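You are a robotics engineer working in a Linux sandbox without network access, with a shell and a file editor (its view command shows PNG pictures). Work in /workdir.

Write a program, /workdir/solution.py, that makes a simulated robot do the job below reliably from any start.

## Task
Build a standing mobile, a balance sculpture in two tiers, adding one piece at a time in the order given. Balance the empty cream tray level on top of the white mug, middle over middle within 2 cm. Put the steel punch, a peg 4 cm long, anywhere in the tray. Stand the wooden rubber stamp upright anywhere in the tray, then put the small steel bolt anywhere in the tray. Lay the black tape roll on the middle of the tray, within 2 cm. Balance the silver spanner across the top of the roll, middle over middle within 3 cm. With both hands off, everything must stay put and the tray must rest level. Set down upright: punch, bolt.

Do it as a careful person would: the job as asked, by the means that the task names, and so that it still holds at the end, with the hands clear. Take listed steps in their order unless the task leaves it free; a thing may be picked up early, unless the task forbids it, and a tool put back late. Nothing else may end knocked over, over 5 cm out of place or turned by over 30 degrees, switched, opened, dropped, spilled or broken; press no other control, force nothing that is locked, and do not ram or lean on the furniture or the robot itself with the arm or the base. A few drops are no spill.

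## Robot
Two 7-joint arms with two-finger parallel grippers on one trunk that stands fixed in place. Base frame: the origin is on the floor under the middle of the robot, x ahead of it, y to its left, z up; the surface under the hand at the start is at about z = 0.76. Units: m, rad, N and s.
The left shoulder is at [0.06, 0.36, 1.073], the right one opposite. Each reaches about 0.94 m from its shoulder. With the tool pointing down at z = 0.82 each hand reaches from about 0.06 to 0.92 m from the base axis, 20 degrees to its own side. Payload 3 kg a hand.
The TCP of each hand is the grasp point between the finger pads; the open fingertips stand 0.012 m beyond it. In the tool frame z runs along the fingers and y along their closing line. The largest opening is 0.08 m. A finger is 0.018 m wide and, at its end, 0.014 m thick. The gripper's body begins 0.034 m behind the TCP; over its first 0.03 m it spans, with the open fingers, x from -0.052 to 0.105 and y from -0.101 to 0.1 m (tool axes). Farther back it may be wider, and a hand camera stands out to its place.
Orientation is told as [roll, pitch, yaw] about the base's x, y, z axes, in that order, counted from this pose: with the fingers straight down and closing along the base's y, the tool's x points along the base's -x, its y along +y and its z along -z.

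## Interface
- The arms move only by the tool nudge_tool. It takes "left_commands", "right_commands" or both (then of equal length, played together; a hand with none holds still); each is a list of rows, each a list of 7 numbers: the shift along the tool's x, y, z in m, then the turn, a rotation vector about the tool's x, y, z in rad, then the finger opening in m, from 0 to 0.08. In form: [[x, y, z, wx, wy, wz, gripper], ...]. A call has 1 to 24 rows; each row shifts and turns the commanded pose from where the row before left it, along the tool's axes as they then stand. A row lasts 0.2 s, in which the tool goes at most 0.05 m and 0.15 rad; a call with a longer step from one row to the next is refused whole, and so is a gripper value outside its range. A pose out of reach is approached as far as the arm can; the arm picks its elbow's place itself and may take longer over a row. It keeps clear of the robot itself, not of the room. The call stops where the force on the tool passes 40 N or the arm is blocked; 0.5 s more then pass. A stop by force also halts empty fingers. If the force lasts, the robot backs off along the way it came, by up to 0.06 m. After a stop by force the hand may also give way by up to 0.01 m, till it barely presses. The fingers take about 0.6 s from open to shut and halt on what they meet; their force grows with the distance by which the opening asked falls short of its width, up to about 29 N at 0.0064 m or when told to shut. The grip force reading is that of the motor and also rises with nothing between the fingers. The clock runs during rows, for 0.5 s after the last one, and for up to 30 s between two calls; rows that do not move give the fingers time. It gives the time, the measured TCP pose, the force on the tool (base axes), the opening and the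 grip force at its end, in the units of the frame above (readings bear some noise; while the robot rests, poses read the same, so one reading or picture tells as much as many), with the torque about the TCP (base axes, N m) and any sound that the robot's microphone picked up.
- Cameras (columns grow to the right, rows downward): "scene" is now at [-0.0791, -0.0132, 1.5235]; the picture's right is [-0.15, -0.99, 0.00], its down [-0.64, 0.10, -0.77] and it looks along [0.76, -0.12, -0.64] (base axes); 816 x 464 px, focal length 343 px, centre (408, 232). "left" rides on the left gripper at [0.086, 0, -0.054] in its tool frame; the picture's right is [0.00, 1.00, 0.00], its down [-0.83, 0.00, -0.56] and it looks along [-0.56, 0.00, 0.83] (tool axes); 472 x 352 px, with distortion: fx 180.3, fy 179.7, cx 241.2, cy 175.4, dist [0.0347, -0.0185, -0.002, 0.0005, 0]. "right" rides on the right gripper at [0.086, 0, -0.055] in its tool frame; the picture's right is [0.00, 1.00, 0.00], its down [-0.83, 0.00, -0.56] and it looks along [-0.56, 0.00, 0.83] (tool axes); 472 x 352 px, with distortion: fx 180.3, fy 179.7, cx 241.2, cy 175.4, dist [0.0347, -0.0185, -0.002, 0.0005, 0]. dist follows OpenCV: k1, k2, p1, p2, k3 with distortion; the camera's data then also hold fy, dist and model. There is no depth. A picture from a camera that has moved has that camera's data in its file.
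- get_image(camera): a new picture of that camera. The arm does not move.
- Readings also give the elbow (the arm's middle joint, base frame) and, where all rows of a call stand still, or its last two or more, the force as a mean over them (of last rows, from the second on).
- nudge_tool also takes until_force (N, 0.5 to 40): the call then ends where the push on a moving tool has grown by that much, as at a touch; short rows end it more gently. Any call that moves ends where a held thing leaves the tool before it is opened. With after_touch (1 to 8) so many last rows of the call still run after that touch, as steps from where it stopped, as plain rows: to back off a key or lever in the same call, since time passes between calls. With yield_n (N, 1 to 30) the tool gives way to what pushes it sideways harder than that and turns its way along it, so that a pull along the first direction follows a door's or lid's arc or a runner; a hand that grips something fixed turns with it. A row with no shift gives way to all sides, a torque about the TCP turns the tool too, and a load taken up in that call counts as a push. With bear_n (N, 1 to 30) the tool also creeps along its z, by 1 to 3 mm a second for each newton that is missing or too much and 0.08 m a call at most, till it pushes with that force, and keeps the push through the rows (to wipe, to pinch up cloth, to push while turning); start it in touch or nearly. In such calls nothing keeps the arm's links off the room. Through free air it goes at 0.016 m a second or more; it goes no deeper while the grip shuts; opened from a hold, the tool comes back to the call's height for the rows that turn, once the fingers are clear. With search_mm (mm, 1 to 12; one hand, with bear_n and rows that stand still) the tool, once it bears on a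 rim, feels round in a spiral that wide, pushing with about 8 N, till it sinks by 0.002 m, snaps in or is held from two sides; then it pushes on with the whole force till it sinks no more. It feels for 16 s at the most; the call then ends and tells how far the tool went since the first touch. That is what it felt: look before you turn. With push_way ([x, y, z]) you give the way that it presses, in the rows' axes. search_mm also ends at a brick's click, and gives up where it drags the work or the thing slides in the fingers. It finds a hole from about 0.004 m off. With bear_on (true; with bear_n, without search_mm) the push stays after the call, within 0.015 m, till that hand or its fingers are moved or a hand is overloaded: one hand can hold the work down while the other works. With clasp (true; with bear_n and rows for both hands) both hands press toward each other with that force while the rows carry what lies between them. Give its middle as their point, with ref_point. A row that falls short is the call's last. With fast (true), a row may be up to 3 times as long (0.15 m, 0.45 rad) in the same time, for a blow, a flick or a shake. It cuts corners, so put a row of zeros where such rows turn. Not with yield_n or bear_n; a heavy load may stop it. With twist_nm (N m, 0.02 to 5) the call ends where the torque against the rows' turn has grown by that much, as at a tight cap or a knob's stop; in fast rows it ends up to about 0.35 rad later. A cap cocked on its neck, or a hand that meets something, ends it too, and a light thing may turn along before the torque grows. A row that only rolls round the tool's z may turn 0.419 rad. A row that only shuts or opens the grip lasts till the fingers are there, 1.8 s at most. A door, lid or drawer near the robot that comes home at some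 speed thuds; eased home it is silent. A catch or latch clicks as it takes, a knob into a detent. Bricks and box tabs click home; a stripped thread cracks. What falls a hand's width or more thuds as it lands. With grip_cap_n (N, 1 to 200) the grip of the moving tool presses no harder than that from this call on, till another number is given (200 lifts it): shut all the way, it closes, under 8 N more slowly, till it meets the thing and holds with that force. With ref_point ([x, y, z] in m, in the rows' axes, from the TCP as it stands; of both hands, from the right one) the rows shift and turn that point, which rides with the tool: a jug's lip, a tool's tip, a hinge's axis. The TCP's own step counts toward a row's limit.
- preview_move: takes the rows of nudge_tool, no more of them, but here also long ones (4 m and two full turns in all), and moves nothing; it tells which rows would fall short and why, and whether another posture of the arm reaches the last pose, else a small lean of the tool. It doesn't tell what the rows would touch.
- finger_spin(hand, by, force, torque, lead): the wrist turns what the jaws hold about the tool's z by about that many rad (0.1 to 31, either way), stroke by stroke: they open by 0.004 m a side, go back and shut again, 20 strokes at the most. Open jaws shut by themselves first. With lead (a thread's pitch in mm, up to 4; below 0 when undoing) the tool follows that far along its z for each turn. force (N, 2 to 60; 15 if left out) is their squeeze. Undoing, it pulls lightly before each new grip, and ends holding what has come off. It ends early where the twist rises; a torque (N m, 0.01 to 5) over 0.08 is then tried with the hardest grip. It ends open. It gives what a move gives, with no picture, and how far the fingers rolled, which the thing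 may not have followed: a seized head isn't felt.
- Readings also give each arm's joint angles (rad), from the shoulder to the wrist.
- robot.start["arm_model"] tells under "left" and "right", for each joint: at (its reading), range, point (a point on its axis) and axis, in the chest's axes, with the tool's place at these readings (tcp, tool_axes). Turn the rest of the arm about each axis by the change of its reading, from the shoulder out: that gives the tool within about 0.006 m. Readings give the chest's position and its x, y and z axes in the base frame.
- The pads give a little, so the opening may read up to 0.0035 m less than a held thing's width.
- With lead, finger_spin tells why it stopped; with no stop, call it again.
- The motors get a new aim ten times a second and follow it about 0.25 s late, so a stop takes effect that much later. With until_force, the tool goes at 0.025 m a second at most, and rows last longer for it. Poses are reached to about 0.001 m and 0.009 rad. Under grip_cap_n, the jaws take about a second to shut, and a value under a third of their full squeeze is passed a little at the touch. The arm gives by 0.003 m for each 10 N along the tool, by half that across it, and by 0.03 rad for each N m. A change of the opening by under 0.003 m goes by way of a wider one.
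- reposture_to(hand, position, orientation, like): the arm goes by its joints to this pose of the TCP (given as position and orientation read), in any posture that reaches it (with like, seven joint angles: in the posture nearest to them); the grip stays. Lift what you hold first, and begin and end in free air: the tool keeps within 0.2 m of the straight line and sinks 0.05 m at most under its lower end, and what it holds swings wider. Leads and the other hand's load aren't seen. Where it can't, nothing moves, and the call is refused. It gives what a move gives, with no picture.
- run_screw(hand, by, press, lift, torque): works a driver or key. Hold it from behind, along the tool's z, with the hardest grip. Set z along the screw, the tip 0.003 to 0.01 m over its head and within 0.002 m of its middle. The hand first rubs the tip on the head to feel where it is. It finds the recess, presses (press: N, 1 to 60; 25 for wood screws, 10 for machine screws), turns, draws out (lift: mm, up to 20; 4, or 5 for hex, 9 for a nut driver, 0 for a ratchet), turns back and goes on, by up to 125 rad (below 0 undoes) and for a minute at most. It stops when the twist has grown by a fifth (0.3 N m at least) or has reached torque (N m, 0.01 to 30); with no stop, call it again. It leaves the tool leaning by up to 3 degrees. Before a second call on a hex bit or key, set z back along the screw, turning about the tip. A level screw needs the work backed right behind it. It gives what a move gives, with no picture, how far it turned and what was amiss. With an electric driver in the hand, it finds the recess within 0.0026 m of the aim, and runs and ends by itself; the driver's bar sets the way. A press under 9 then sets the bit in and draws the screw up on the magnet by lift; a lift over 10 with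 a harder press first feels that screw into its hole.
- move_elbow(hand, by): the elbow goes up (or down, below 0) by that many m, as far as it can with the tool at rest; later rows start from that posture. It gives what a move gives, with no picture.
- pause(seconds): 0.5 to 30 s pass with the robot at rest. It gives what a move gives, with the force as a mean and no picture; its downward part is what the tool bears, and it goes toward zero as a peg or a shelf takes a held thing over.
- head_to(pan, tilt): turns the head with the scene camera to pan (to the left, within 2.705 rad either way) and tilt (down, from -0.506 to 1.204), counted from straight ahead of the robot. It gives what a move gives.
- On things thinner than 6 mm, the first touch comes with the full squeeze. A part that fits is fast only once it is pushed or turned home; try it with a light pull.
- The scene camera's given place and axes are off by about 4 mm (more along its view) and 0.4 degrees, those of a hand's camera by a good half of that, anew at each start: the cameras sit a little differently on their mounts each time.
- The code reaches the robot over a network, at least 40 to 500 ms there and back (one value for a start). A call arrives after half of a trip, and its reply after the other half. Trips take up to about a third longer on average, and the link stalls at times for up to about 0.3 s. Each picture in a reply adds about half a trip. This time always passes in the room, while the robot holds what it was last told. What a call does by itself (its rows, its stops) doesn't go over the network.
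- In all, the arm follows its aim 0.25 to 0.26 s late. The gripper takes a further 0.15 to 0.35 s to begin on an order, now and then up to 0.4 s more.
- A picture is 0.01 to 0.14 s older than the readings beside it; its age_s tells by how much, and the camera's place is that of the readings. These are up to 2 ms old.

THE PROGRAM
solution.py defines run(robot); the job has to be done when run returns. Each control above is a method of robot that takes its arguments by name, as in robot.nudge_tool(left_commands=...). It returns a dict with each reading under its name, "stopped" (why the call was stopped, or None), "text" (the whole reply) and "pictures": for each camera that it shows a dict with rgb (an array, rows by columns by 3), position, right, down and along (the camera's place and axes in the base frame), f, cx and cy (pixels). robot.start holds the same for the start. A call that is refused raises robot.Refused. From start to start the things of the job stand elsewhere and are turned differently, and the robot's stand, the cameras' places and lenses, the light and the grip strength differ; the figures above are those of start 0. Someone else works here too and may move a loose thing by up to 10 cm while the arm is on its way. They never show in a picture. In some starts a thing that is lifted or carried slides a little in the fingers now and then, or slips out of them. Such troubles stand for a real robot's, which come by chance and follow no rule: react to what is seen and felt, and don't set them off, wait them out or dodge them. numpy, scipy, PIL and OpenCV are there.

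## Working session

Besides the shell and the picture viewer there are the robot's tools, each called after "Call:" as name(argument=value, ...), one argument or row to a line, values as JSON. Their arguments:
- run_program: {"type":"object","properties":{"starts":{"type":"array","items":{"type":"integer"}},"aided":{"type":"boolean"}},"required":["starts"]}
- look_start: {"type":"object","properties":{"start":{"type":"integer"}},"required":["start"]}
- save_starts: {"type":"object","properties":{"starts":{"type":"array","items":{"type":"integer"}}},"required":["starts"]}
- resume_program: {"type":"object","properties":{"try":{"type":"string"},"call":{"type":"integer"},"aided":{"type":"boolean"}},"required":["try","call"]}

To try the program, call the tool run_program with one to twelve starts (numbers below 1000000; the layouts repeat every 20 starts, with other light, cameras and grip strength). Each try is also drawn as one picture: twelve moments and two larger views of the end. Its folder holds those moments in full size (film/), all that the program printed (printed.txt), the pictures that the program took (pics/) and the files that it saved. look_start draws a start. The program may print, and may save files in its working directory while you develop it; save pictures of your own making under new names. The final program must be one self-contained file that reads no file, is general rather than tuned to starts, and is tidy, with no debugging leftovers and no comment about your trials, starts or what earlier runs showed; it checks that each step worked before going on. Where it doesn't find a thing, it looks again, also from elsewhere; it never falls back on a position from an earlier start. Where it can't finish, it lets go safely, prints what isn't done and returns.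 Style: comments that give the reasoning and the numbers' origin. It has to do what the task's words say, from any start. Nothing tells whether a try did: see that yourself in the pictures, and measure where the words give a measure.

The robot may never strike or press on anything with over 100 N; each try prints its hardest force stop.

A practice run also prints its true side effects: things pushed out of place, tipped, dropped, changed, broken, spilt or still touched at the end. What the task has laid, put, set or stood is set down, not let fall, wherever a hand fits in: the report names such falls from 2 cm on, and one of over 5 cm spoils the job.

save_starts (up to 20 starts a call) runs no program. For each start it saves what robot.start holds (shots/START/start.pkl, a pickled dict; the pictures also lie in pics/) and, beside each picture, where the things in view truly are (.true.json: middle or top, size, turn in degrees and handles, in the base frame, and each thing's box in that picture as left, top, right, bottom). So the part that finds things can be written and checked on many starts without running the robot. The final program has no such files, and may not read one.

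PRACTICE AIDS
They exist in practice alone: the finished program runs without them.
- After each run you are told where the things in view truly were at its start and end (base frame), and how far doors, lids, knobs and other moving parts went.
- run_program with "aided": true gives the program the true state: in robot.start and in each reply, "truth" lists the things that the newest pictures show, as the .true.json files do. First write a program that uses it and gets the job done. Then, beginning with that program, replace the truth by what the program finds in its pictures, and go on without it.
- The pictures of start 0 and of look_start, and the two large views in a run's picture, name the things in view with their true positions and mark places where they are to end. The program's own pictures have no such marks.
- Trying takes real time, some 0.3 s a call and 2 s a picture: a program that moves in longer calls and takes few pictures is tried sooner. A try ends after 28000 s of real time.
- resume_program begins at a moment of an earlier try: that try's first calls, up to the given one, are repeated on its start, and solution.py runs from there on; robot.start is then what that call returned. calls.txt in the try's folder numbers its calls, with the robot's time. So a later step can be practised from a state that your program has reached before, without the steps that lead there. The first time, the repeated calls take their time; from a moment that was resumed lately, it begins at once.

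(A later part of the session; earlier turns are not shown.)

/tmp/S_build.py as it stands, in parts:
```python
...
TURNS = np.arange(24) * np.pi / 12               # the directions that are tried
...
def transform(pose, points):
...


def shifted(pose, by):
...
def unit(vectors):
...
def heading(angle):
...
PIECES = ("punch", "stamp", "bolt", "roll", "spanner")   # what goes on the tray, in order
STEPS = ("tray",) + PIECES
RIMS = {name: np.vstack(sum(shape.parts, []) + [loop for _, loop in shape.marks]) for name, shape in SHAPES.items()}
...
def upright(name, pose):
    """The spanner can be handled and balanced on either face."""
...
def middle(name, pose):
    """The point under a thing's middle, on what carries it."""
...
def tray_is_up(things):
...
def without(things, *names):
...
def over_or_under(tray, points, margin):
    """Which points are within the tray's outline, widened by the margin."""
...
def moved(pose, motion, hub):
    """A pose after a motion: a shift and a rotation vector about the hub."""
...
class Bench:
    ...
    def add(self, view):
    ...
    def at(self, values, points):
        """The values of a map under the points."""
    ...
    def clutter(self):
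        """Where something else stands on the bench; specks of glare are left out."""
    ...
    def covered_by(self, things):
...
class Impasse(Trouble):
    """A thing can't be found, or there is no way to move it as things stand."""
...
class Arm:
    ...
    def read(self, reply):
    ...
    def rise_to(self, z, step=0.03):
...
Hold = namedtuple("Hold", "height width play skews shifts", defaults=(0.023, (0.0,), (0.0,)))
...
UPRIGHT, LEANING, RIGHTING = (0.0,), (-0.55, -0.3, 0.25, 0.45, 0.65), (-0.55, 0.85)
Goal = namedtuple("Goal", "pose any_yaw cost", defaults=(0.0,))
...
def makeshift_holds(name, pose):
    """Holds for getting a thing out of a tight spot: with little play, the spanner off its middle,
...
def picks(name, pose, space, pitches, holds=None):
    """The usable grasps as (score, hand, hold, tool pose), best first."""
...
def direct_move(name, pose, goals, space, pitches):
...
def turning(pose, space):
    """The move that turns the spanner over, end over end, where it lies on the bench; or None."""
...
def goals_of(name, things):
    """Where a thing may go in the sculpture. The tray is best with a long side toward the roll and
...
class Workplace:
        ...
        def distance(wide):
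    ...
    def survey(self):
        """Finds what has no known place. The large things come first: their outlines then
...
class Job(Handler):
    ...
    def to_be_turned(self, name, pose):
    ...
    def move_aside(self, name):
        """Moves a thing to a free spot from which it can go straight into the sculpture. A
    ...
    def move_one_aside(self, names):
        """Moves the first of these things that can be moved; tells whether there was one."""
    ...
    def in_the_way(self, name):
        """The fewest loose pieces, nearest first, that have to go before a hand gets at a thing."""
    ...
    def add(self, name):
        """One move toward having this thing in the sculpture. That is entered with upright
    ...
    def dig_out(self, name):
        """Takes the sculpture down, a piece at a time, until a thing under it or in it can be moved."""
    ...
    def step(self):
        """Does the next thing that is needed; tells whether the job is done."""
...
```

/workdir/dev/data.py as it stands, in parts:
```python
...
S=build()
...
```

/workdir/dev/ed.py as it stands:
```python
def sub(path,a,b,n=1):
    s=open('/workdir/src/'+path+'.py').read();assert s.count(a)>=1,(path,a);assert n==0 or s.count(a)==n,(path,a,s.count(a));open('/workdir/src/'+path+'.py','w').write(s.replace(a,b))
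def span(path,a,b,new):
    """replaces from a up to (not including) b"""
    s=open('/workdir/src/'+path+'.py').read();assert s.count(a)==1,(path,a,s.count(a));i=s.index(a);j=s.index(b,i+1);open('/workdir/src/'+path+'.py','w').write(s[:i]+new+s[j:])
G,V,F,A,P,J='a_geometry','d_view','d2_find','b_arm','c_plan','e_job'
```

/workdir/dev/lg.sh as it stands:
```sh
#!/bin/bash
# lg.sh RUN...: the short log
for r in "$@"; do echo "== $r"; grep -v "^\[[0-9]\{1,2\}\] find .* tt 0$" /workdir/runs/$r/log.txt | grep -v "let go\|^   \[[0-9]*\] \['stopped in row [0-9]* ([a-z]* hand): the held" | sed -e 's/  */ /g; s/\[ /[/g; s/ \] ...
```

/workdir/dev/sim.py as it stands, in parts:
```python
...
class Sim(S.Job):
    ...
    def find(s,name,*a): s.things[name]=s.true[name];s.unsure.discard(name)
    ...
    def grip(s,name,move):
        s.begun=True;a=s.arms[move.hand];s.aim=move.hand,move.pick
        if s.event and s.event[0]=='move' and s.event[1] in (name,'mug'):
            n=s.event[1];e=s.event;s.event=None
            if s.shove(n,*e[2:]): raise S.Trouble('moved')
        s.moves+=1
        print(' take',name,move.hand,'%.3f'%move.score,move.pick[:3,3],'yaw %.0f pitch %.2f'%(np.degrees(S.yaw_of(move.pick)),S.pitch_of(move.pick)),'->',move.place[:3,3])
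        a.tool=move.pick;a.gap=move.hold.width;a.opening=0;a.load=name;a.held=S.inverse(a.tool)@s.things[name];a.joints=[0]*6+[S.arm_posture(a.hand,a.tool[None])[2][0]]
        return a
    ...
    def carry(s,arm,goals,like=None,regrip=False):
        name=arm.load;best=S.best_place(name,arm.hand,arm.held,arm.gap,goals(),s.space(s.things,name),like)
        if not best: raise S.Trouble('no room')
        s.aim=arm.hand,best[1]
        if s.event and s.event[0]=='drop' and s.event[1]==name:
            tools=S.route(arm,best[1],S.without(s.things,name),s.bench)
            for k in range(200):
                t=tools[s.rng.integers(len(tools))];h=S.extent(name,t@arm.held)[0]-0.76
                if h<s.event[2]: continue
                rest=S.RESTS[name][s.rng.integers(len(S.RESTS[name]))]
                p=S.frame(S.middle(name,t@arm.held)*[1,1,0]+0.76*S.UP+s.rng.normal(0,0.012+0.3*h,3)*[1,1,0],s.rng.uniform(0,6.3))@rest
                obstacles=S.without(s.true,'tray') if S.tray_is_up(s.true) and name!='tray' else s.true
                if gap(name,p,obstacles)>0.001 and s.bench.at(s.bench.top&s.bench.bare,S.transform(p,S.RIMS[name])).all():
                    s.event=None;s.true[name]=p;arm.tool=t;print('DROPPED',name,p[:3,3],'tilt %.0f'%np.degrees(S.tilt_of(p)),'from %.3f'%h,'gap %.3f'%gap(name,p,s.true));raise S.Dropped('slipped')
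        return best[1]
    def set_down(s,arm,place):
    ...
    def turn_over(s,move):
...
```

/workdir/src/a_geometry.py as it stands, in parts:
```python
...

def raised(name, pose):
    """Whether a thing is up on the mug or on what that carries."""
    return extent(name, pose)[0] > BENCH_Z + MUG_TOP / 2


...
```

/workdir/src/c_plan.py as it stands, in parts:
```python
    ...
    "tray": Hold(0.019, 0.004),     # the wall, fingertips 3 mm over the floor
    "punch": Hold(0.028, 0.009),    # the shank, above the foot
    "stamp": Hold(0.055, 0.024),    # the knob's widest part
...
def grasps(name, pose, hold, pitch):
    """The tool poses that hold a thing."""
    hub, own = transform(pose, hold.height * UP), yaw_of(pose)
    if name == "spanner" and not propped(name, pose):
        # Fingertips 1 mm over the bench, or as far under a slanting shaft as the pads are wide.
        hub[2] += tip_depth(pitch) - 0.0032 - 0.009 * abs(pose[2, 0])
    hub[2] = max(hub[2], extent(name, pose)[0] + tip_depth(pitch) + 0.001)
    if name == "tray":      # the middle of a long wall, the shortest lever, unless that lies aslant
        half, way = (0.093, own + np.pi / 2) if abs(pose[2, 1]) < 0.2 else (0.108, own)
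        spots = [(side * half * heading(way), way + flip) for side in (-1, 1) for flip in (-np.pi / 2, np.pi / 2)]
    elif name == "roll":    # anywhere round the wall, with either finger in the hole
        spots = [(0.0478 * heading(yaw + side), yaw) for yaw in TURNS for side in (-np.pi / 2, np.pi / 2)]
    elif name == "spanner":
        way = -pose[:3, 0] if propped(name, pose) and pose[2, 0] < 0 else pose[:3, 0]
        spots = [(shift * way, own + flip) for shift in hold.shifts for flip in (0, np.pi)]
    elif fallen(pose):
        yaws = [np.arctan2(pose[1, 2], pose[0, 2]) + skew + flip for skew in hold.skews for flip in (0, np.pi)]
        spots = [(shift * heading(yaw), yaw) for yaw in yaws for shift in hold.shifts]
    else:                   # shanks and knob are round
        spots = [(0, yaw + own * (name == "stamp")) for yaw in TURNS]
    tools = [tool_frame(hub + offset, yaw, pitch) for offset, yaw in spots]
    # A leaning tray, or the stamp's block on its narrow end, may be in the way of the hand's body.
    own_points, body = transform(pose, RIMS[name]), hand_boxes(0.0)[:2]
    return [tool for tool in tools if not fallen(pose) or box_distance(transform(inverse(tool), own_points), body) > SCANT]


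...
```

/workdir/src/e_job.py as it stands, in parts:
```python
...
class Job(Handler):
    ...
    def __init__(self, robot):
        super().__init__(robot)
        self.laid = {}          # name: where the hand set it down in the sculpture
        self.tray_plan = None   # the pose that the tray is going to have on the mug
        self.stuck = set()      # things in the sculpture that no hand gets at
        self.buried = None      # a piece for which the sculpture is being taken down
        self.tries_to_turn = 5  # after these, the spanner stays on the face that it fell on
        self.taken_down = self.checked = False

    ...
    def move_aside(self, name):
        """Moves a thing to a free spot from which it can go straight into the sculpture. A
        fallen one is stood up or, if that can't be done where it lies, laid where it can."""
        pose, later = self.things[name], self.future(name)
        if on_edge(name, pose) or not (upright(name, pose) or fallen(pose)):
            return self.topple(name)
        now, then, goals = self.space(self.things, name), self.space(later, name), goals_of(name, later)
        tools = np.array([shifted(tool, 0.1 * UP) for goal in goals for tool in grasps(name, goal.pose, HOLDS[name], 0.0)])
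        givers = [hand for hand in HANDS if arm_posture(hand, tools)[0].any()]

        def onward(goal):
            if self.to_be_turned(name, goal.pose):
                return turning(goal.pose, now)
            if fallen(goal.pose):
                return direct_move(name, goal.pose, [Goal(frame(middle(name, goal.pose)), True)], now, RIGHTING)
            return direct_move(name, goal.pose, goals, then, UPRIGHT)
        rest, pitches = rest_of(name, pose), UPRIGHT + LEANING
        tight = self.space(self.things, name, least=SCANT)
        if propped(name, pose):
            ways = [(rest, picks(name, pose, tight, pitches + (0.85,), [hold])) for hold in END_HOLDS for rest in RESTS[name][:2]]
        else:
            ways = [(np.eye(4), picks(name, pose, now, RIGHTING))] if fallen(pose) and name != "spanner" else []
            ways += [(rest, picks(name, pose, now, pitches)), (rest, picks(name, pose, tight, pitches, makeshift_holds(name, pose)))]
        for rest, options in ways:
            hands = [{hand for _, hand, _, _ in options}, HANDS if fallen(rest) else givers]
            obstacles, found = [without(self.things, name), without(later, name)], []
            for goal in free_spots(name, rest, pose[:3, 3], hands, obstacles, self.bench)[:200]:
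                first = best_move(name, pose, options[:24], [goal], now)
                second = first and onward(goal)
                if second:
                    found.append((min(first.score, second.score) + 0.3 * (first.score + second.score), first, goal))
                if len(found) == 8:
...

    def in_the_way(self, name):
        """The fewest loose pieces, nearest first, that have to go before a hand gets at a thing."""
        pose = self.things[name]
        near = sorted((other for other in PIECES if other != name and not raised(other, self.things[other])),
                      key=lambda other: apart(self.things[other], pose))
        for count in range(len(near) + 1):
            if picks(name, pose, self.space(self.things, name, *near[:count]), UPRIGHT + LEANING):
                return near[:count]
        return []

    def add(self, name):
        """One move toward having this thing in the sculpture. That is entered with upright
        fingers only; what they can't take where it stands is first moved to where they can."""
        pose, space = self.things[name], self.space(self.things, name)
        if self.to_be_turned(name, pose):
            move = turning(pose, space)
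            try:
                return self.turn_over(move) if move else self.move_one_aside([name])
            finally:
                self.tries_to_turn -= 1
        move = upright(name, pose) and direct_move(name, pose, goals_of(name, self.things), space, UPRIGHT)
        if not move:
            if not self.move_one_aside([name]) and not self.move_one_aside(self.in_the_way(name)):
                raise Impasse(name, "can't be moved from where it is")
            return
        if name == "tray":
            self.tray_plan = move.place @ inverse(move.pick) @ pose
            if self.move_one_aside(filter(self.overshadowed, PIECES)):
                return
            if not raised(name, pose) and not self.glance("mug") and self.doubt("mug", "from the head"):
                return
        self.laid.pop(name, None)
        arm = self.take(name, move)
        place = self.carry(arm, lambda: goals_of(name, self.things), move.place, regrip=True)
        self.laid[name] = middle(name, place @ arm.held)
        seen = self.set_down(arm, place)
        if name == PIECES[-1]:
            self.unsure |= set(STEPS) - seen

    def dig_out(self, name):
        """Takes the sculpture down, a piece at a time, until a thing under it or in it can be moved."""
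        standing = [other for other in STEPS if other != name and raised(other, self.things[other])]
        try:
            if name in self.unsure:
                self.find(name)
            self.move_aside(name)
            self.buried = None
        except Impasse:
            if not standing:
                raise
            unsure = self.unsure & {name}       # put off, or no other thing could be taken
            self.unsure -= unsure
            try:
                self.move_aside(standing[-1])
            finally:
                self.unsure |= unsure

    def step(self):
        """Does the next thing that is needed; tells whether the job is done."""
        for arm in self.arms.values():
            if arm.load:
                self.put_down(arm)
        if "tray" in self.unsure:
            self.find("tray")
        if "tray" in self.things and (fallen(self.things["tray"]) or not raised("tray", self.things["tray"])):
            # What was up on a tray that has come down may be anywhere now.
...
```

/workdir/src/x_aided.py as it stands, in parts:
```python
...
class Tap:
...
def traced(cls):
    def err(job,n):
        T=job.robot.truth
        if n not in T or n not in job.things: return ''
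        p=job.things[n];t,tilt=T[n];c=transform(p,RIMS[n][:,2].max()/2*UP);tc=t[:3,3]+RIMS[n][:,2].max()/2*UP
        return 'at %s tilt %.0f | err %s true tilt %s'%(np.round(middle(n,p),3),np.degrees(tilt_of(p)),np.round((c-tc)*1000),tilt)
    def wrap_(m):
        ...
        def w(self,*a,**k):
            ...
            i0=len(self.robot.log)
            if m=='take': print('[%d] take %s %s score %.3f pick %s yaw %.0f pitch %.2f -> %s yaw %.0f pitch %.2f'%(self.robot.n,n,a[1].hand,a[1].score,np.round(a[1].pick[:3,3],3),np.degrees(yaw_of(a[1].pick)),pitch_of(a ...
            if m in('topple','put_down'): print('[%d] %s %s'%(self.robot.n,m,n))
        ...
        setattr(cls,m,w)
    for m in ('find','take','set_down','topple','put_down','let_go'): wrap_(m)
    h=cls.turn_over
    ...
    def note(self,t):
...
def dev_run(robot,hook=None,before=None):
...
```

```bash
cd /workdir/dev; export OMP_NUM_THREADS=1; (timeout 300 python sim.py high "[15]" v | head -42 | cut -c1-130 > /tmp/a.txt & timeout 300 python sim.py drop "[105,130]" v | cut -c1-130 > /tmp/b.txt; wait); cat /tmp/a.txt /tmp/b.txt
```

```text
FAIL high 15 moves 58 77s DROPPED spanner [0.675 0.012 0.774] tilt 90 from 0.165 gap 0.000 | Stuck: the spanner can't be moved fro
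 take tray right 0.032 [ 0.63  -0.549  0.779] yaw -0 pitch 0.00 -> [ 0.676 -0.236  0.874]
 take punch right 0.026 [ 0.479 -0.003  0.788] yaw -0 pitch 0.00 -> [ 0.756 -0.143  0.887]
 take stamp left 0.034 [0.653 0.262 0.815] yaw -55 pitch 0.00 -> [ 0.594 -0.143  0.914]
 take bolt right 0.023 [0.636 0.104 0.781] yaw 75 pitch 0.00 -> [ 0.736 -0.199  0.88 ]
 take roll left 0.019 [0.787 0.104 0.794] yaw -120 pitch 0.00 -> [ 0.664 -0.096  0.893]
 take spanner left 0.031 [0.517 0.345 0.773] yaw -90 pitch 0.00 -> [0.54  0.2   0.773]
 take spanner right 0.015 [0.54  0.2   0.773] yaw 90 pitch 0.00 -> [ 0.676 -0.143  0.917]
DROPPED spanner [0.675 0.012 0.774] tilt 90 from 0.165 gap 0.000
Looking again: slipped.
Stuck: the spanner can't be moved from where it is.
 take roll right 0.021 [ 0.7   -0.101  0.893] yaw -30 pitch 0.00 -> [ 0.588 -0.384  0.794]
 take bolt right 0.015 [ 0.736 -0.199  0.88 ] yaw 90 pitch 0.00 -> [ 0.81  -0.46   0.781]
 take stamp right 0.029 [ 0.594 -0.143  0.914] yaw -0 pitch 0.00 -> [0.54  0.08  0.815]
 take punch right 0.017 [ 0.756 -0.143  0.887] yaw -0 pitch 0.00 -> [0.63  0.17  0.788]
 take tray left 0.022 [ 0.676 -0.05   0.874] yaw -0 pitch 0.00 -> [0.66  0.473 0.779]
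 toppled
 take spanner left 0.020 [0.672 0.013 0.773] yaw -117 pitch 0.00 -> [ 0.511 -0.071  0.773]
 take spanner left 0.025 [ 0.511 -0.071  0.773] yaw -90 pitch 0.00 -> [ 0.511 -0.101  0.773]
 take spanner left 0.025 [ 0.511 -0.101  0.773] yaw -90 pitch 0.00 -> [ 0.511 -0.101  0.773]
 take spanner left 0.025 [ 0.511 -0.101  0.773] yaw -90 pitch 0.00 -> [ 0.511 -0.101  0.773]
 take spanner left 0.025 [ 0.511 -0.101  0.773] yaw -90 pitch 0.00 -> [ 0.511 -0.101  0.773]
 take spanner left 0.025 [ 0.511 -0.101  0.773] yaw -90 pitch 0.00 -> [ 0.511 -0.101  0.773]
 take spanner left 0.025 [ 0.511 -0.101  0.773] yaw -90 pitch 0.00 -> [ 0.511 -0.101  0.773]
 take spanner left 0.025 [ 0.511 -0.101  0.773] yaw -90 pitch 0.00 -> [ 0.511 -0.101  0.773]
 take spanner left 0.025 [ 0.511 -0.101  0.773] yaw -90 pitch 0.00 -> [ 0.511 -0.101  0.773]
 take spanner left 0.025 [ 0.511 -0.101  0.773] yaw -90 pitch 0.00 -> [ 0.511 -0.101  0.773]
 take spanner left 0.025 [ 0.511 -0.101  0.773] yaw -90 pitch 0.00 -> [ 0.511 -0.101  0.773]
 take spanner left 0.025 [ 0.511 -0.101  0.773] yaw -90 pitch 0.00 -> [ 0.511 -0.101  0.773]
 take spanner left 0.025 [ 0.511 -0.101  0.773] yaw -90 pitch 0.00 -> [ 0.511 -0.101  0.773]
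 take spanner left 0.025 [ 0.511 -0.101  0.773] yaw -90 pitch 0.00 -> [ 0.511 -0.101  0.773]
 take spanner left 0.025 [ 0.511 -0.101  0.773] yaw -90 pitch 0.00 -> [ 0.511 -0.101  0.773]
 take spanner left 0.025 [ 0.511 -0.101  0.773] yaw -90 pitch 0.00 -> [ 0.511 -0.101  0.773]
 take spanner left 0.025 [ 0.511 -0.101  0.773] yaw -90 pitch 0.00 -> [ 0.511 -0.101  0.773]
 take spanner left 0.025 [ 0.511 -0.101  0.773] yaw -90 pitch 0.00 -> [ 0.511 -0.101  0.773]
 take spanner left 0.025 [ 0.511 -0.101  0.773] yaw -90 pitch 0.00 -> [ 0.511 -0.101  0.773]
 take spanner left 0.025 [ 0.511 -0.101  0.773] yaw -90 pitch 0.00 -> [ 0.511 -0.101  0.773]
 take spanner left 0.025 [ 0.511 -0.101  0.773] yaw -90 pitch 0.00 -> [ 0.511 -0.101  0.773]
 take spanner left 0.025 [ 0.511 -0.101  0.773] yaw -90 pitch 0.00 -> [ 0.511 -0.101  0.773]
 take spanner left 0.025 [ 0.511 -0.101  0.773] yaw -90 pitch 0.00 -> [ 0.511 -0.101  0.773]
 take spanner left 0.025 [ 0.511 -0.101  0.773] yaw -90 pitch 0.00 -> [ 0.511 -0.101  0.773]
 take spanner left 0.025 [ 0.511 -0.101  0.773] yaw -90 pitch 0.00 -> [ 0.511 -0.101  0.773]
FAIL drop 105 moves 4 9s DROPPED punch [0.753 0.07  0.799] tilt 180 from 0.138 gap 0.033 | Stuck: the punch can't be moved from wh
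 take tray right 0.033 [ 0.601 -0.479  0.779] yaw -0 pitch 0.00 -> [ 0.557 -0.074  0.874]
 take punch left 0.023 [0.462 0.237 0.788] yaw -75 pitch 0.00 -> [ 0.659 -0.005  0.887]
DROPPED punch [0.753 0.07  0.799] tilt 180 from 0.138 gap 0.033
Looking again: slipped.
Stuck: the punch can't be moved from where it is.
 take tray right 0.028 [ 0.557 -0.074  0.874] yaw -15 pitch 0.00 -> [ 0.63  -0.313  0.779]
 toppled
 take tray right 0.033 [ 0.63  -0.313  0.779] yaw -0 pitch 0.00 -> [ 0.557 -0.074  0.874]
Stuck: the punch can't be moved from where it is.

FAIL drop 130 moves 12 64s DROPPED roll [ 0.817 -0.061  0.76 ] tilt 0 from 0.138 gap 0.000 | Stuck: the roll can't be moved from w
 take punch left 0.022 [ 0.606 -0.098  0.788] yaw -30 pitch -0.30 -> [ 0.54  -0.01   0.788]
 take spanner right 0.001 [0.703 0.033 0.775] yaw 90 pitch -0.30 -> [0.6   0.08  0.775]
 take tray right 0.027 [ 0.626 -0.473  0.779] yaw -0 pitch 0.00 -> [ 0.638 -0.208  0.874]
 take punch left 0.025 [ 0.54  -0.01   0.788] yaw -45 pitch 0.00 -> [ 0.647 -0.086  0.887]
 take stamp left 0.024 [0.673 0.2   0.815] yaw -89 pitch 0.00 -> [0.69  0.08  0.815]
 take stamp right 0.021 [0.69  0.08  0.815] yaw -60 pitch 0.00 -> [ 0.762 -0.2    0.914]
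 take bolt right 0.024 [0.513 0.089 0.781] yaw 45 pitch 0.00 -> [ 0.622 -0.139  0.88 ]
 take roll left 0.009 [0.767 0.117 0.794] yaw 60 pitch 0.00 -> [ 0.691 -0.096  0.893]
DROPPED roll [ 0.817 -0.061  0.76 ] tilt 0 from 0.138 gap 0.000
Looking again: slipped.
Stuck: the roll can't be moved from where it is.
 take bolt right 0.018 [ 0.622 -0.139  0.88 ] yaw 45 pitch 0.00 -> [ 0.57  -0.31   0.781]
 take stamp right 0.028 [ 0.762 -0.2    0.914] yaw -45 pitch 0.00 -> [ 0.66  -0.43   0.815]
 take punch left 0.024 [ 0.647 -0.086  0.887] yaw -45 pitch 0.00 -> [0.75  0.14  0.788]
 take tray right 0.021 [ 0.769 -0.076  0.874] yaw -45 pitch 0.00 -> [ 0.69  -0.577  0.779]
Stuck: the roll can't be moved from where it is.
```

```bash
cd /workdir/dev; python - <<'E'
from ed import *
sub(P,'''    "punch": Hold(0.028, 0.009),''','''    "mug": Hold(0.086, 0.004),      # the wall
    "punch": Hold(0.028, 0.009),''')
sub(P,'''    elif name == "roll":    # anywhere round the wall, with either finger in the hole
        spots = [(0.0478 * heading(yaw + side), yaw) for yaw in TURNS for side in (-np.pi / 2, np.pi / 2)]
''','''    elif name in ("roll", "mug"):       # round the wall, with either finger inside, but not at the handle
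        radius, angles = (0.0478, TURNS) if name == "roll" else (0.0376, own + TURNS[4:-3])
        spots = [(radius * heading(angle), angle + side) for angle in angles for side in (-np.pi / 2, np.pi / 2)]
''')
sub(G,'''def raised(name, pose):''','''def gap_between(things, one, other):
    """How far two things are apart, seen from above."""
    a, b = (transform(things[name], RIMS[name])[:, :2] for name in (one, other))
    return spatial.distance.cdist(a, b).min()


def raised(name, pose):''')
span(J,'''        if self.to_be_turned(name, pose):
            move = turning(pose, space)''','''        if name == "tray":
            self.tray_plan''','''        if self.to_be_turned(name, pose):
            return self.move_one_aside([name])
        move = upright(name, pose) and direct_move(name, pose, goals_of(name, self.things), space, UPRIGHT)
        if not move:
            if not self.clear([name]):
                raise Impasse(name, "can't be moved from where it is")
            return
''')
sub(J,'''            if self.move_one_aside(filter(self.overshadowed, PIECES)):''','''            if self.clear(list(filter(self.overshadowed, PIECES))):''')
sub(J,'''        now, then, goals = self.space(self.things, name), self.space(later, name), goals_of(name, later)
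''','''        now, then, goals = self.space(self.things, name), self.space(later, name), goals_of(name, later)
        if self.to_be_turned(name, pose):
            self.tries_to_turn -= 1
            move = turning(pose, now)
            if move:
                return self.turn_over(move)
''')
sub(J,'''            ways += [(rest, picks(name, pose, now, pitches)), (rest, picks(name, pose, tight, pitches, makeshift_holds(name, pose)))]
''','''            steep = pitches + (0.85,) * (name not in ("tray", "roll"))
            ways += [(rest, picks(name, pose, now, pitches)), (rest, picks(name, pose, tight, steep, makeshift_holds(name, pose)))]
''')
span(J,'    def in_the_way(self, name):','    def add(self','''    def in_the_way(self, name):
        """The fewest loose things, nearest first, that have to go before a hand gets at a thing."""
        near = sorted((other for other in STEPS if other != name and not raised(other, self.things[other])),
                      key=lambda other: gap_between(self.things, name, other))
        for count in range(len(near) + 1):
            if picks(name, self.things[name], self.space(self.things, name, *near[:count]), UPRIGHT + LEANING):
                return near[:count]
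        return []

    def shift_mug(self, name):
        """Sets the bare mug 4 cm farther from a thing that it hems in; tells whether it did. That
        is done once, and without turning it, so that the mug doesn't end out of its place."""
        mug, others = self.things["mug"], without(self.things, "mug", name)
        if self.mug_shifted or raised("tray", self.things["tray"]) or gap_between(self.things, name, "mug") > 0.1:
            return False
        room = self.bench.room(self.bench.covered_by(others) | self.bench.clutter() | ~self.bench.top)
        places = [shifted(mug, 0.04 * heading(yaw)) for yaw in TURNS]
        goals = [Goal(place, False, -gap_between(self.things | {"mug": place}, name, "mug"))
                 for place in places if self.bench.at(room, transform(place, RIMS["mug"])).min() > 0.01]
        goals = [goal for goal in goals if -goal.cost > gap_between(self.things, name, "mug") + 0.015]
        space = self.space(self.things, "mug")
        move = next(filter(None, (direct_move("mug", mug, [goal], space, UPRIGHT)
                                  for goal in sorted(goals, key=lambda goal: goal.cost))), None)
        if move:
            arm = self.grip("mug", move)
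            self.mug_shifted, self.aim = True, (arm.hand, shifted(arm.tool, (move.place - move.pick)[:3, 3]))
            arm.rise_to(arm.tool[2, 3] + 0.012, 0.01)
            self.set_down(arm, self.aim[1])
        return move is not None

    def clear(self, names):
        """Moves one of these things aside or, failing that, what hems it in; tells whether it did."""
        return (self.move_one_aside(names) or any(self.move_one_aside(self.in_the_way(name)) for name in names)
                or any(map(self.shift_mug, names)))

''')
sub(J,'self.taken_down = self.checked = False','self.taken_down = self.mug_shifted = self.checked = False')
span(J,'    def dig_out(self, name):','    def step(self','''    def dig_out(self, name):
        """Takes the sculpture down, a piece at a time, until a thing under it or in it can be moved."""
        standing = [other for other in STEPS if other != name and raised(other, self.things[other])]
        if not standing:
            self.buried = None
            return
        try:
            if name in self.unsure:
                self.find(name)
            self.move_aside(name)
            self.buried = None
        except Impasse:
            unsure = self.unsure & {name}       # put off, or no other thing could be taken
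            self.unsure -= unsure
            try:
                self.move_aside(standing[-1])
            finally:
                self.unsure |= unsure

''')
E
python - <<'E'
s=open('sim.py').read()
s=s.replace("        a.tool=move.pick;","        a.rise_to=lambda *x: None;a.tool=move.pick;")
s=s.replace("t=tools[s.rng.integers(len(tools))];h=","t=tools[s.rng.integers(len(tools))]\n                if name!='tray' and S.tray_is_up(s.true) and S.over_or_under(s.true['tray'],S.middle(name,t@arm.held),0): continue\n                h=")
open('sim.py','w').write(s)
E
export OMP_NUM_THREADS=1; (timeout 560 python sim.py tight "[2,16,18,24,36,38,56,58,76,96]" > /tmp/a.txt & timeout 560 python sim.py high "[15,20,29,0,4,9,12,13]" > /tmp/b.txt; wait); cat /tmp/a.txt /tmp/b.txt
```

```text
ok tight 2 moves 7 10s MOVED mug [ 0.557 -0.093  0.76 ] gap 0.019 tries 8
ok tight 16 moves 7 6s MOVED mug [ 0.438 -0.524  0.76 ] gap 0.032 tries 17
ok tight 18 moves 7 8s MOVED mug [ 0.533 -0.085  0.76 ] gap 0.028 tries 23
ok tight 24 moves 8 10s MOVED mug [0.495 0.072 0.76 ] gap 0.020 tries 12
ok tight 36 moves 7 7s MOVED mug [ 0.457 -0.548  0.76 ] gap 0.027 tries 6
ok tight 38 moves 8 11s MOVED mug [ 0.552 -0.068  0.76 ] gap 0.018 tries 11
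ok tight 56 moves 8 7s MOVED mug [ 0.457 -0.528  0.76 ] gap 0.016 tries 16
ok tight 58 moves 7 6s MOVED mug [ 0.539 -0.085  0.76 ] gap 0.029 tries 1
ok tight 76 moves 8 6s MOVED mug [ 0.457 -0.531  0.76 ] gap 0.017 tries 3
ok tight 96 moves 8 6s MOVED mug [ 0.456 -0.463  0.76 ] gap 0.020 tries 27
ok high 15 moves 9 4s DROPPED spanner [ 0.741 -0.034  0.76 ] tilt 0 from 0.165 gap 0.000
ok high 20 moves 10 9s DROPPED spanner [0.534 0.185 0.76 ] tilt 0 from 0.103 gap 0.057
ok high 29 moves 21 27s DROPPED spanner [0.545 0.106 0.774] tilt 90 from 0.165 gap 0.026 | Stuck: the spanner can't be moved from where it is.
ok high 0 moves 21 26s DROPPED spanner [0.613 0.187 0.774] tilt 90 from 0.138 gap 0.052 | Stuck: the spanner can't be moved from where it is.
ok high 4 moves 18 42s DROPPED roll [0.637 0.134 0.76 ] tilt 0 from 0.138 gap 0.000 | Stuck: the roll can't be moved from where it is.
ok high 9 moves 9 6s DROPPED bolt [0.603 0.125 0.767] tilt 96 from 0.138 gap 0.086
ok high 12 moves 9 6s DROPPED roll [0.798 0.068 0.76 ] tilt 0 from 0.070 gap 0.133
ok high 13 moves 20 27s DROPPED spanner [0.68  0.015 0.775] tilt 90 from 0.165 gap 0.014 | Stuck: the spanner can't be moved from where it is.
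```

```bash
cd /workdir; cat > /tmp/r.py <<'E'


def crowd(job):
    job.survey();T=job.things;rng=np.random.default_rng(int(np.asarray(job.robot.start['pictures']['scene']['rgb']).sum()))
    name=min(('bolt','punch','spanner'),key=lambda n:gap_between(T,n,'mug'));want=rng.uniform(0.010,0.025)
    for k in range(4):
        try:
            for n in list(job.unsure): job.find(n)
            T=job.things;mug=T['mug'];way=unit((T[name]-mug)[:3,3]*[1,1,0])
            d=next(d for d in np.arange(0,0.4,0.002) if gap_between(T|{'mug':shifted(mug,d*way)},name,'mug')<want)
            move=direct_move('mug',mug,[Goal(shifted(mug,d*way),False)],job.space(T,'mug'),UPRIGHT)
            print('CROWD',name,'want %.3f by %.3f'%(want,d),bool(move))
            if not move: return
            arm=job.grip('mug',move);job.aim=arm.hand,shifted(arm.tool,d*way);arm.rise_to(arm.tool[2,3]+0.012,0.01);job.set_down(arm,job.aim[1]);return
        except Trouble as t: print('Looking again (crowd):',t);job.note(t)
def run(robot): dev_run(robot,None,crowd)
E
sed -i "s/for m in ('find','take','set_down'/for m in ('find','grip','set_down'/; s/if m=='take': print/if m=='grip': print/" src/x_aided.py; ./build.sh src/x_aided.py /tmp/r.py
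```

```text
(no output)
```

Call:
run_program(
  starts=[124,136,138,122,130],
  aided=true,
)

```text
start 124: the program ran to its end; ended at 547 s after 262 calls; force stops 0; side effects: none; picture: runs/025_start124/film.png
truly, at the start (base frame, m): sample tray middle [0.51, -0.358, 0.772], turned 90.0 degrees; mug middle [0.487, 0.121, 0.807], turned -171.0 degrees; spare punch middle [0.408, 0.255, 0.78], turned 2.0 degrees; sample tray top [0.51, -0.358, 0.764], turned 90.0 degrees; rubber stamp middle [0.411, 0.345, 0.795], turned -30.0 degrees; cover bolt middle [0.422, 0.027, 0.773], turned -166.0 degrees; duct tape middle [0.741, 0.137, 0.784], turned 96.0 degrees; spanner middle [0.595, 0.488, 0.764], turned 90.0 degrees; mouse shell middle [0.859, 0.408, 0.782], turned 62.0 degrees; mouse shell middle [0.79, -0.311, 0.774], turned -17.0 degrees
truly, at the end (base frame, m): sample tray middle [0.494, 0.103, 0.867], turned 45.0 degrees; spare punch middle [0.436, 0.16, 0.879], turned 91.0 degrees; rubber stamp middle [0.555, 0.045, 0.894], turned 46.0 degrees; cover bolt middle [0.491, 0.185, 0.872], turned 178.0 degrees; duct tape middle [0.495, 0.104, 0.883], turned 80.0 degrees; spanner middle [0.495, 0.106, 0.909], turned 46.0 degrees; degreaser spray trigger middle [0.536, -1.01, 0.94], turned to -0.0 degrees (shut 0.0, open 20.0); sponge middle [0.53, -0.85, 0.776]; degreaser spray middle [0.53, -0.98, 0.872], turned 100.0 degrees
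truly, parts that move: tally counter key slides from 0 (shut) to 7 (open) mm: -0 at the start, -0 to -0 on the way, -0 at the end; tally counter zeroing knob turns from 0 (shut) to 36000 (open) degrees: 0 at the start, 0 to 0 on the way, 0 at the end; degreaser spray trigger turns from 0 (shut) to 20 (open) degrees: -0 at the start, -0 to -0 on the way, -0 at the end
LEFT [] cpu 91 troubles 0

start 136: the program ran to its end; ended at 499 s after 267 calls; force stops 0; side effects: none; picture: runs/025_start136/film.png
truly, at the start (base frame, m): sample tray middle [0.046, -0.807, 0.772], turned 45.0 degrees; mug middle [0.389, -0.533, 0.807], turned -64.0 degrees; spare punch middle [0.48, -0.291, 0.78], turned -116.0 degrees; sample tray top [0.046, -0.807, 0.764], turned 45.0 degrees; rubber stamp middle [0.656, -0.365, 0.795], turned 46.0 degrees; cover bolt middle [0.513, -0.499, 0.773], turned -74.0 degrees; duct tape middle [0.673, -0.646, 0.786], turned 41.0 degrees; spanner middle [0.742, -0.153, 0.764], turned 45.0 degrees; counting dish middle [0.191, -1.054, 0.781], turned 45.0 degrees; mouse shell middle [0.339, -0.92, 0.774], turned -62.0 degrees
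truly, at the end (base frame, m): sample tray middle [0.446, -0.486, 0.867], turned 15.0 degrees; mug middle [0.455, -0.502, 0.807], turned -59.0 degrees; spare punch middle [0.466, -0.563, 0.879], turned -116.0 degrees; sample tray top [0.446, -0.486, 0.859], turned 15.0 degrees; rubber stamp middle [0.425, -0.408, 0.894], turned 15.0 degrees; cover bolt middle [0.515, -0.529, 0.872], turned -13.0 degrees; duct tape middle [0.445, -0.487, 0.883], turned 39.0 degrees; spanner middle [0.445, -0.487, 0.909], turned 16.0 degrees; mouse shell middle [0.339, -0.92, 0.774], turned -62.0 degrees; button insert middle [0.454, -0.954, 0.798], turned 127.0 degrees; button insert middle [0.496, -0.926, 0.78], turned 88.0 degrees; button insert middle [0.466, -0.945, 0.773], turned -151.0 degrees; button insert middle [0.448, -0.977, 0.787], turned -69.0 degrees; button insert middle [0.496, -0.932, 0.775], turned 11.0 degrees; button insert middle [0.512, -0.903, 0.768], turned -47.0 degrees; button insert middle [0.478, -0.974, 0.793], turned 56.0 degrees
truly, parts that move: tally counter key slides from 0 (shut) to 7 (open) mm: -0 at the start, -0 to -0 on the way, -0 at the end; tally counter zeroing knob turns from 0 (shut) to 36000 (open) degrees: 0 at the start, 0 to 0 on the way, 0 at the end; press ram slides from 0 (shut) to 31 (open) mm: 0 at the start, 0 to 0 on the way, 0 at the end
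LEFT [] cpu 78 troubles 3

start 138: the program ran to its end; ended at 701 s after 334 calls; force stops 0; side effects: mug was pushed out of place; picture: runs/025_start138/film.png
truly, at the start (base frame, m): sample tray middle [0.539, -0.319, 0.772], turned 90.0 degrees; mug middle [0.505, -0.14, 0.807], turned 169.0 degrees; spare punch middle [0.553, 0.129, 0.78], turned -128.0 degrees; sample tray top [0.539, -0.319, 0.764], turned 90.0 degrees; rubber stamp middle [0.628, 0.106, 0.795], turned 115.0 degrees; cover bolt middle [0.523, -0.01, 0.773], turned -59.0 degrees; duct tape middle [0.805, 0.19, 0.784], turned -90.0 degrees; spanner middle [0.477, 0.163, 0.764], turned 90.0 degrees
truly, at the end (base frame, m): sample tray middle [0.521, -0.079, 0.867], turned -120.0 degrees; spare punch middle [0.45, -0.039, 0.879], turned -144.0 degrees; rubber stamp middle [0.593, -0.119, 0.894], turned -121.0 degrees; cover bolt middle [0.441, -0.097, 0.872], turned 98.0 degrees; duct tape middle [0.52, -0.079, 0.883], turned -92.0 degrees; spanner middle [0.519, -0.075, 0.909], turned 60.0 degrees; sponge middle [0.58, -0.9, 0.776]
LEFT [] cpu 94 troubles 3

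start 122: the program ran to its end; ended at 588 s after 273 calls; force stops 0; side effects: mug was pushed out of place; picture: runs/025_start122/film.png
truly, at the start (base frame, m): sample tray middle [0.537, -0.407, 0.772], turned 90.0 degrees; mug middle [0.603, -0.02, 0.807], turned -69.0 degrees; spare punch middle [0.556, 0.187, 0.78], turned 13.0 degrees; sample tray top [0.537, -0.407, 0.764], turned 90.0 degrees; rubber stamp middle [0.548, 0.322, 0.795], turned 174.0 degrees; cover bolt middle [0.515, -0.143, 0.773], turned -22.0 degrees; duct tape middle [0.833, 0.205, 0.784], turned 90.0 degrees; spanner middle [0.591, 0.441, 0.764], turned 90.0 degrees; mouse shell middle [0.84, -0.361, 0.774], turned -17.0 degrees; mouse shell middle [0.909, 0.358, 0.782], turned 62.0 degrees; button insert middle [0.946, -0.303, 0.798], turned 172.0 degrees
truly, at the end (base frame, m): sample tray middle [0.564, -0.059, 0.867], turned 75.0 degrees; spare punch middle [0.486, -0.039, 0.879], turned 43.0 degrees; rubber stamp middle [0.642, -0.081, 0.894], turned -105.0 degrees; cover bolt middle [0.493, -0.1, 0.872], turned -67.0 degrees; duct tape middle [0.566, -0.06, 0.883], turned 45.0 degrees; spanner middle [0.563, -0.058, 0.909], turned 76.0 degrees; sponge middle [0.58, -0.9, 0.776]; degreaser spray trigger middle [0.585, -1.06, 0.94], turned to -0.0 degrees (shut 0.0, open 20.0)
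truly, parts that move: tally counter zeroing knob turns from 0 (shut) to 36000 (open) degrees: 0 at the start, 0 to 0 on the way, 0 at the end; degreaser spray trigger turns from 0 (shut) to 20 (open) degrees: -0 at the start, -0 to -0 on the way, -0 at the end
LEFT [] cpu 94 troubles 2

start 130: the program ran to its end; ended at 273 s after 150 calls; force stops 0; side effects: none; picture: runs/025_start130/film.png
truly, at the start (base frame, m): sample tray middle [0.626, -0.38, 0.772], turned 90.0 degrees; mug middle [0.706, -0.161, 0.807], turned -83.0 degrees; spare punch middle [0.606, -0.098, 0.78], turned 136.0 degrees; sample tray top [0.626, -0.38, 0.764], turned 90.0 degrees; rubber stamp middle [0.673, 0.2, 0.795], turned 16.0 degrees; cover bolt middle [0.513, 0.089, 0.773], turned 52.0 degrees; duct tape middle [0.808, 0.093, 0.784], turned -93.0 degrees; spanner middle [0.703, 0.063, 0.764], turned 90.0 degrees; mouse shell middle [0.89, -0.411, 0.774], turned -17.0 degrees; button insert middle [0.996, -0.353, 0.798], turned 172.0 degrees; counting dish middle [0.88, -0.61, 0.781], turned 90.0 degrees
truly, at the end (base frame, m): sample tray middle [0.626, -0.38, 0.772], turned 90.0 degrees; mug middle [0.679, -0.144, 0.807], turned -82.0 degrees; spare punch middle [0.597, 0.32, 0.78], turned 135.0 degrees; sample tray top [0.626, -0.38, 0.764], turned 90.0 degrees; rubber stamp middle [0.673, 0.2, 0.795], turned 16.0 degrees; cover bolt middle [0.513, 0.089, 0.773], turned 52.0 degrees; duct tape middle [0.808, 0.093, 0.784], turned -93.0 degrees; spanner middle [0.703, 0.063, 0.764], turned 90.0 degrees; scorched mouse shell middle [0.83, 0.65, 0.774], turned 62.0 degrees
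LEFT ['tray', 'punch', 'stamp', 'bolt', 'roll', 'spanner'] cpu 82 troubles 59
```

```bash
cd /workdir/dev; W=150 ./lg.sh 025_start130 | sed -n 9,24p;  W=150 ./lg.sh 025_start130 | tail -4; for s in 124 136 138 122; do W=150 ./lg.sh 025_start$s | sed -n '1p;9,18p';  W=150 ./lg.sh 025_start$s | tail -n +19 | grep '^!'; done
```

```text
CROWD punch want 0.025 by 0.032 True
[28] take mug right 0.035 pick [0.681 -0.113 0.846] yaw 39 -> [0.652 -0.1 0.846] yaw 39
[49] set_down mug pics 19-19 at [0.677 -0.126 0.76] tilt 0 | err [0 0 0] tt 0
[49] take punch left 0.008 pick [0.607 -0.098 0.788] yaw -15 pitch -0.55 -> [0.81 0.29 0.788] yaw -15 pitch -0.55
! something near the punch isn't where it was.
 [59] pic 21 hand at [0.608 -0.099 0.827]
[62] find mug pics 22-22 at [0.677 -0.126 0.76] tilt 0 | err [1 -1 0] tt 0
[62] take punch left 0.008 pick [0.607 -0.098 0.788] yaw -30 pitch -0.55 -> [0.6 0.32 0.788] yaw -30 pitch -0.55
[88] set_down punch pics 28-28 at [0.598 0.32 0.76] tilt 0 | err [1 0 0] tt 0
[88] take spanner left -0.004 pick [0.704 0.034 0.776] yaw -90 pitch 0.45 -> [0.57 0.08 0.776] yaw -90 pitch 0.45
! the left hand fell short of its aim.
 [90] pic 28 hand at [0.625 0.283 0.882]
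! the left hand fell short of its aim.
 [91] pic 28 hand at [0.625 0.281 0.882]
! the left hand fell short of its aim.
 [92] pic 28 hand at [0.626 0.279 0.882]
 [146] pic 28 hand at [0.515 0.555 0.952]
! the left hand fell short of its aim.
 [147] pic 28 hand at [0.509 0.561 0.954]
LEFT ['tray', 'punch', 'stamp', 'bolt', 'roll', 'spanner'] cpu 82
== 025_start124
CROWD bolt want 0.016 by 0.066 True
[29] take mug right 0.035 pick [0.54 0.11 0.846] yaw 69 -> [0.497 0.06 0.846] yaw 69
[49] set_down mug pics 19-19 at [0.464 0.075 0.76] tilt 0 | err [-1 0 0] tt 0
[49] take punch left 0.026 pick [0.409 0.256 0.788] yaw -45 pitch 0.25 -> [0.6 0.26 0.788] yaw -45 pitch 0.25
[68] set_down punch pics 25-25 at [0.6 0.258 0.76] tilt 0 | err [1 -2 0] tt 0
[68] take mug left 0.046 pick [0.494 0.096 0.846] yaw -55 -> [0.523 0.125 0.846] yaw -55
[83] set_down mug pics 29-29 at [0.494 0.102 0.76] tilt 0 | err [0 -1 0] tt 0
[83] take bolt right 0.011 pick [0.422 0.027 0.781] yaw 75 pitch -0.30 -> [0.6 -0.13 0.781] yaw 45 pitch -0.30
[103] set_down bolt pics 35-35 at [0.6 -0.13 0.76] tilt 0 | err [-1 0 0] tt 0
[105] take tray right 0.033 pick [0.51 -0.264 0.779] yaw -180 -> [0.559 0.168 0.874] yaw 135
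== 025_start136
CROWD bolt want 0.022 by 0.066 True
[27] take mug right 0.033 pick [0.418 -0.52 0.846] yaw 85 -> [0.484 -0.511 0.846] yaw 85
Looking again (crowd): the mug isn't where it was
 [29] pic 15 hand at [0.42 -0.518 0.94]
[33] find mug pics 16-17 at [0.439 -0.489 0.76] tilt 0 | err [0 0 0] tt 0
CROWD bolt want 0.022 by 0.006 True
[33] take mug right 0.035 pick [0.446 -0.452 0.846] yaw -11 -> [0.452 -0.453 0.846] yaw -11
[54] set_down mug pics 21-21 at [0.445 -0.487 0.76] tilt 0 | err [0 -1 0] tt 0
[54] take bolt right -0.003 pick [0.514 -0.499 0.781] yaw -15 pitch 0.85 -> [0.42 -0.73 0.781] yaw -15 pitch 0.85
[75] set_down bolt pics 27-27 at [0.416 -0.729 0.76] tilt 0 | err [0 0 0] tt 0
! the spanner slipped out of the hand.
! the spanner isn't where it was.
== 025_start138
CROWD bolt want 0.024 by 0.064 True
[28] take mug right 0.035 pick [0.551 -0.169 0.846] yaw 48 -> [0.551 -0.105 0.846] yaw 48
[50] set_down mug pics 19-19 at [0.527 -0.08 0.76] tilt 0 | err [0 0 0] tt 0
[50] take punch left 0.026 pick [0.554 0.13 0.788] yaw -15 pitch -0.30 -> [0.63 0.26 0.788] yaw -30 pitch -0.30
[74] set_down punch pics 25-25 at [0.629 0.26 0.76] tilt 0 | err [0 -1 0] tt 0
[74] take bolt left 0.001 pick [0.523 -0.009 0.781] yaw -105 pitch -0.55 -> [0.75 0.02 0.781] yaw -0 pitch -0.55
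! something near the bolt isn't where it was.
 [82] pic 27 hand at [0.523 -0.011 0.812]
[85] find mug pics 28-28 at [0.526 -0.081 0.76] tilt 0 | err [-1 0 0] tt 0
[85] take bolt left 0.001 pick [0.522 -0.01 0.781] yaw -105 pitch -0.55 -> [0.75 0.02 0.781] yaw -0 pitch -0.55
! the tray isn't where it was.
! the roll isn't where it was.
== 025_start122
CROWD bolt want 0.017 by 0.100 True
[29] take mug left 0.035 pick [0.562 -0.017 0.846] yaw -68 -> [0.511 -0.104 0.846] yaw -68
[46] set_down mug pics 19-19 at [0.544 -0.091 0.76] tilt 0 | err [1 -1 0] tt 0
[46] take mug left 0.046 pick [0.509 -0.104 0.846] yaw -70 -> [0.529 -0.07 0.846] yaw -70
[63] set_down mug pics 23-23 at [0.564 -0.057 0.76] tilt 0 | err [0 -1 0] tt 0
[63] take bolt right 0.011 pick [0.515 -0.143 0.781] yaw 75 pitch -0.55 -> [0.78 -0.19 0.781] yaw 30 pitch -0.55
! something near the bolt isn't where it was.
 [71] pic 25 hand at [0.515 -0.144 0.813]
[74] find mug pics 26-26 at [0.564 -0.058 0.76] tilt 0 | err [0 -2 0] tt 0
[74] take bolt right 0.010 pick [0.515 -0.143 0.781] yaw 75 pitch -0.55 -> [0.78 -0.19 0.781] yaw 30 pitch -0.55
! the bolt isn't where it was.
```

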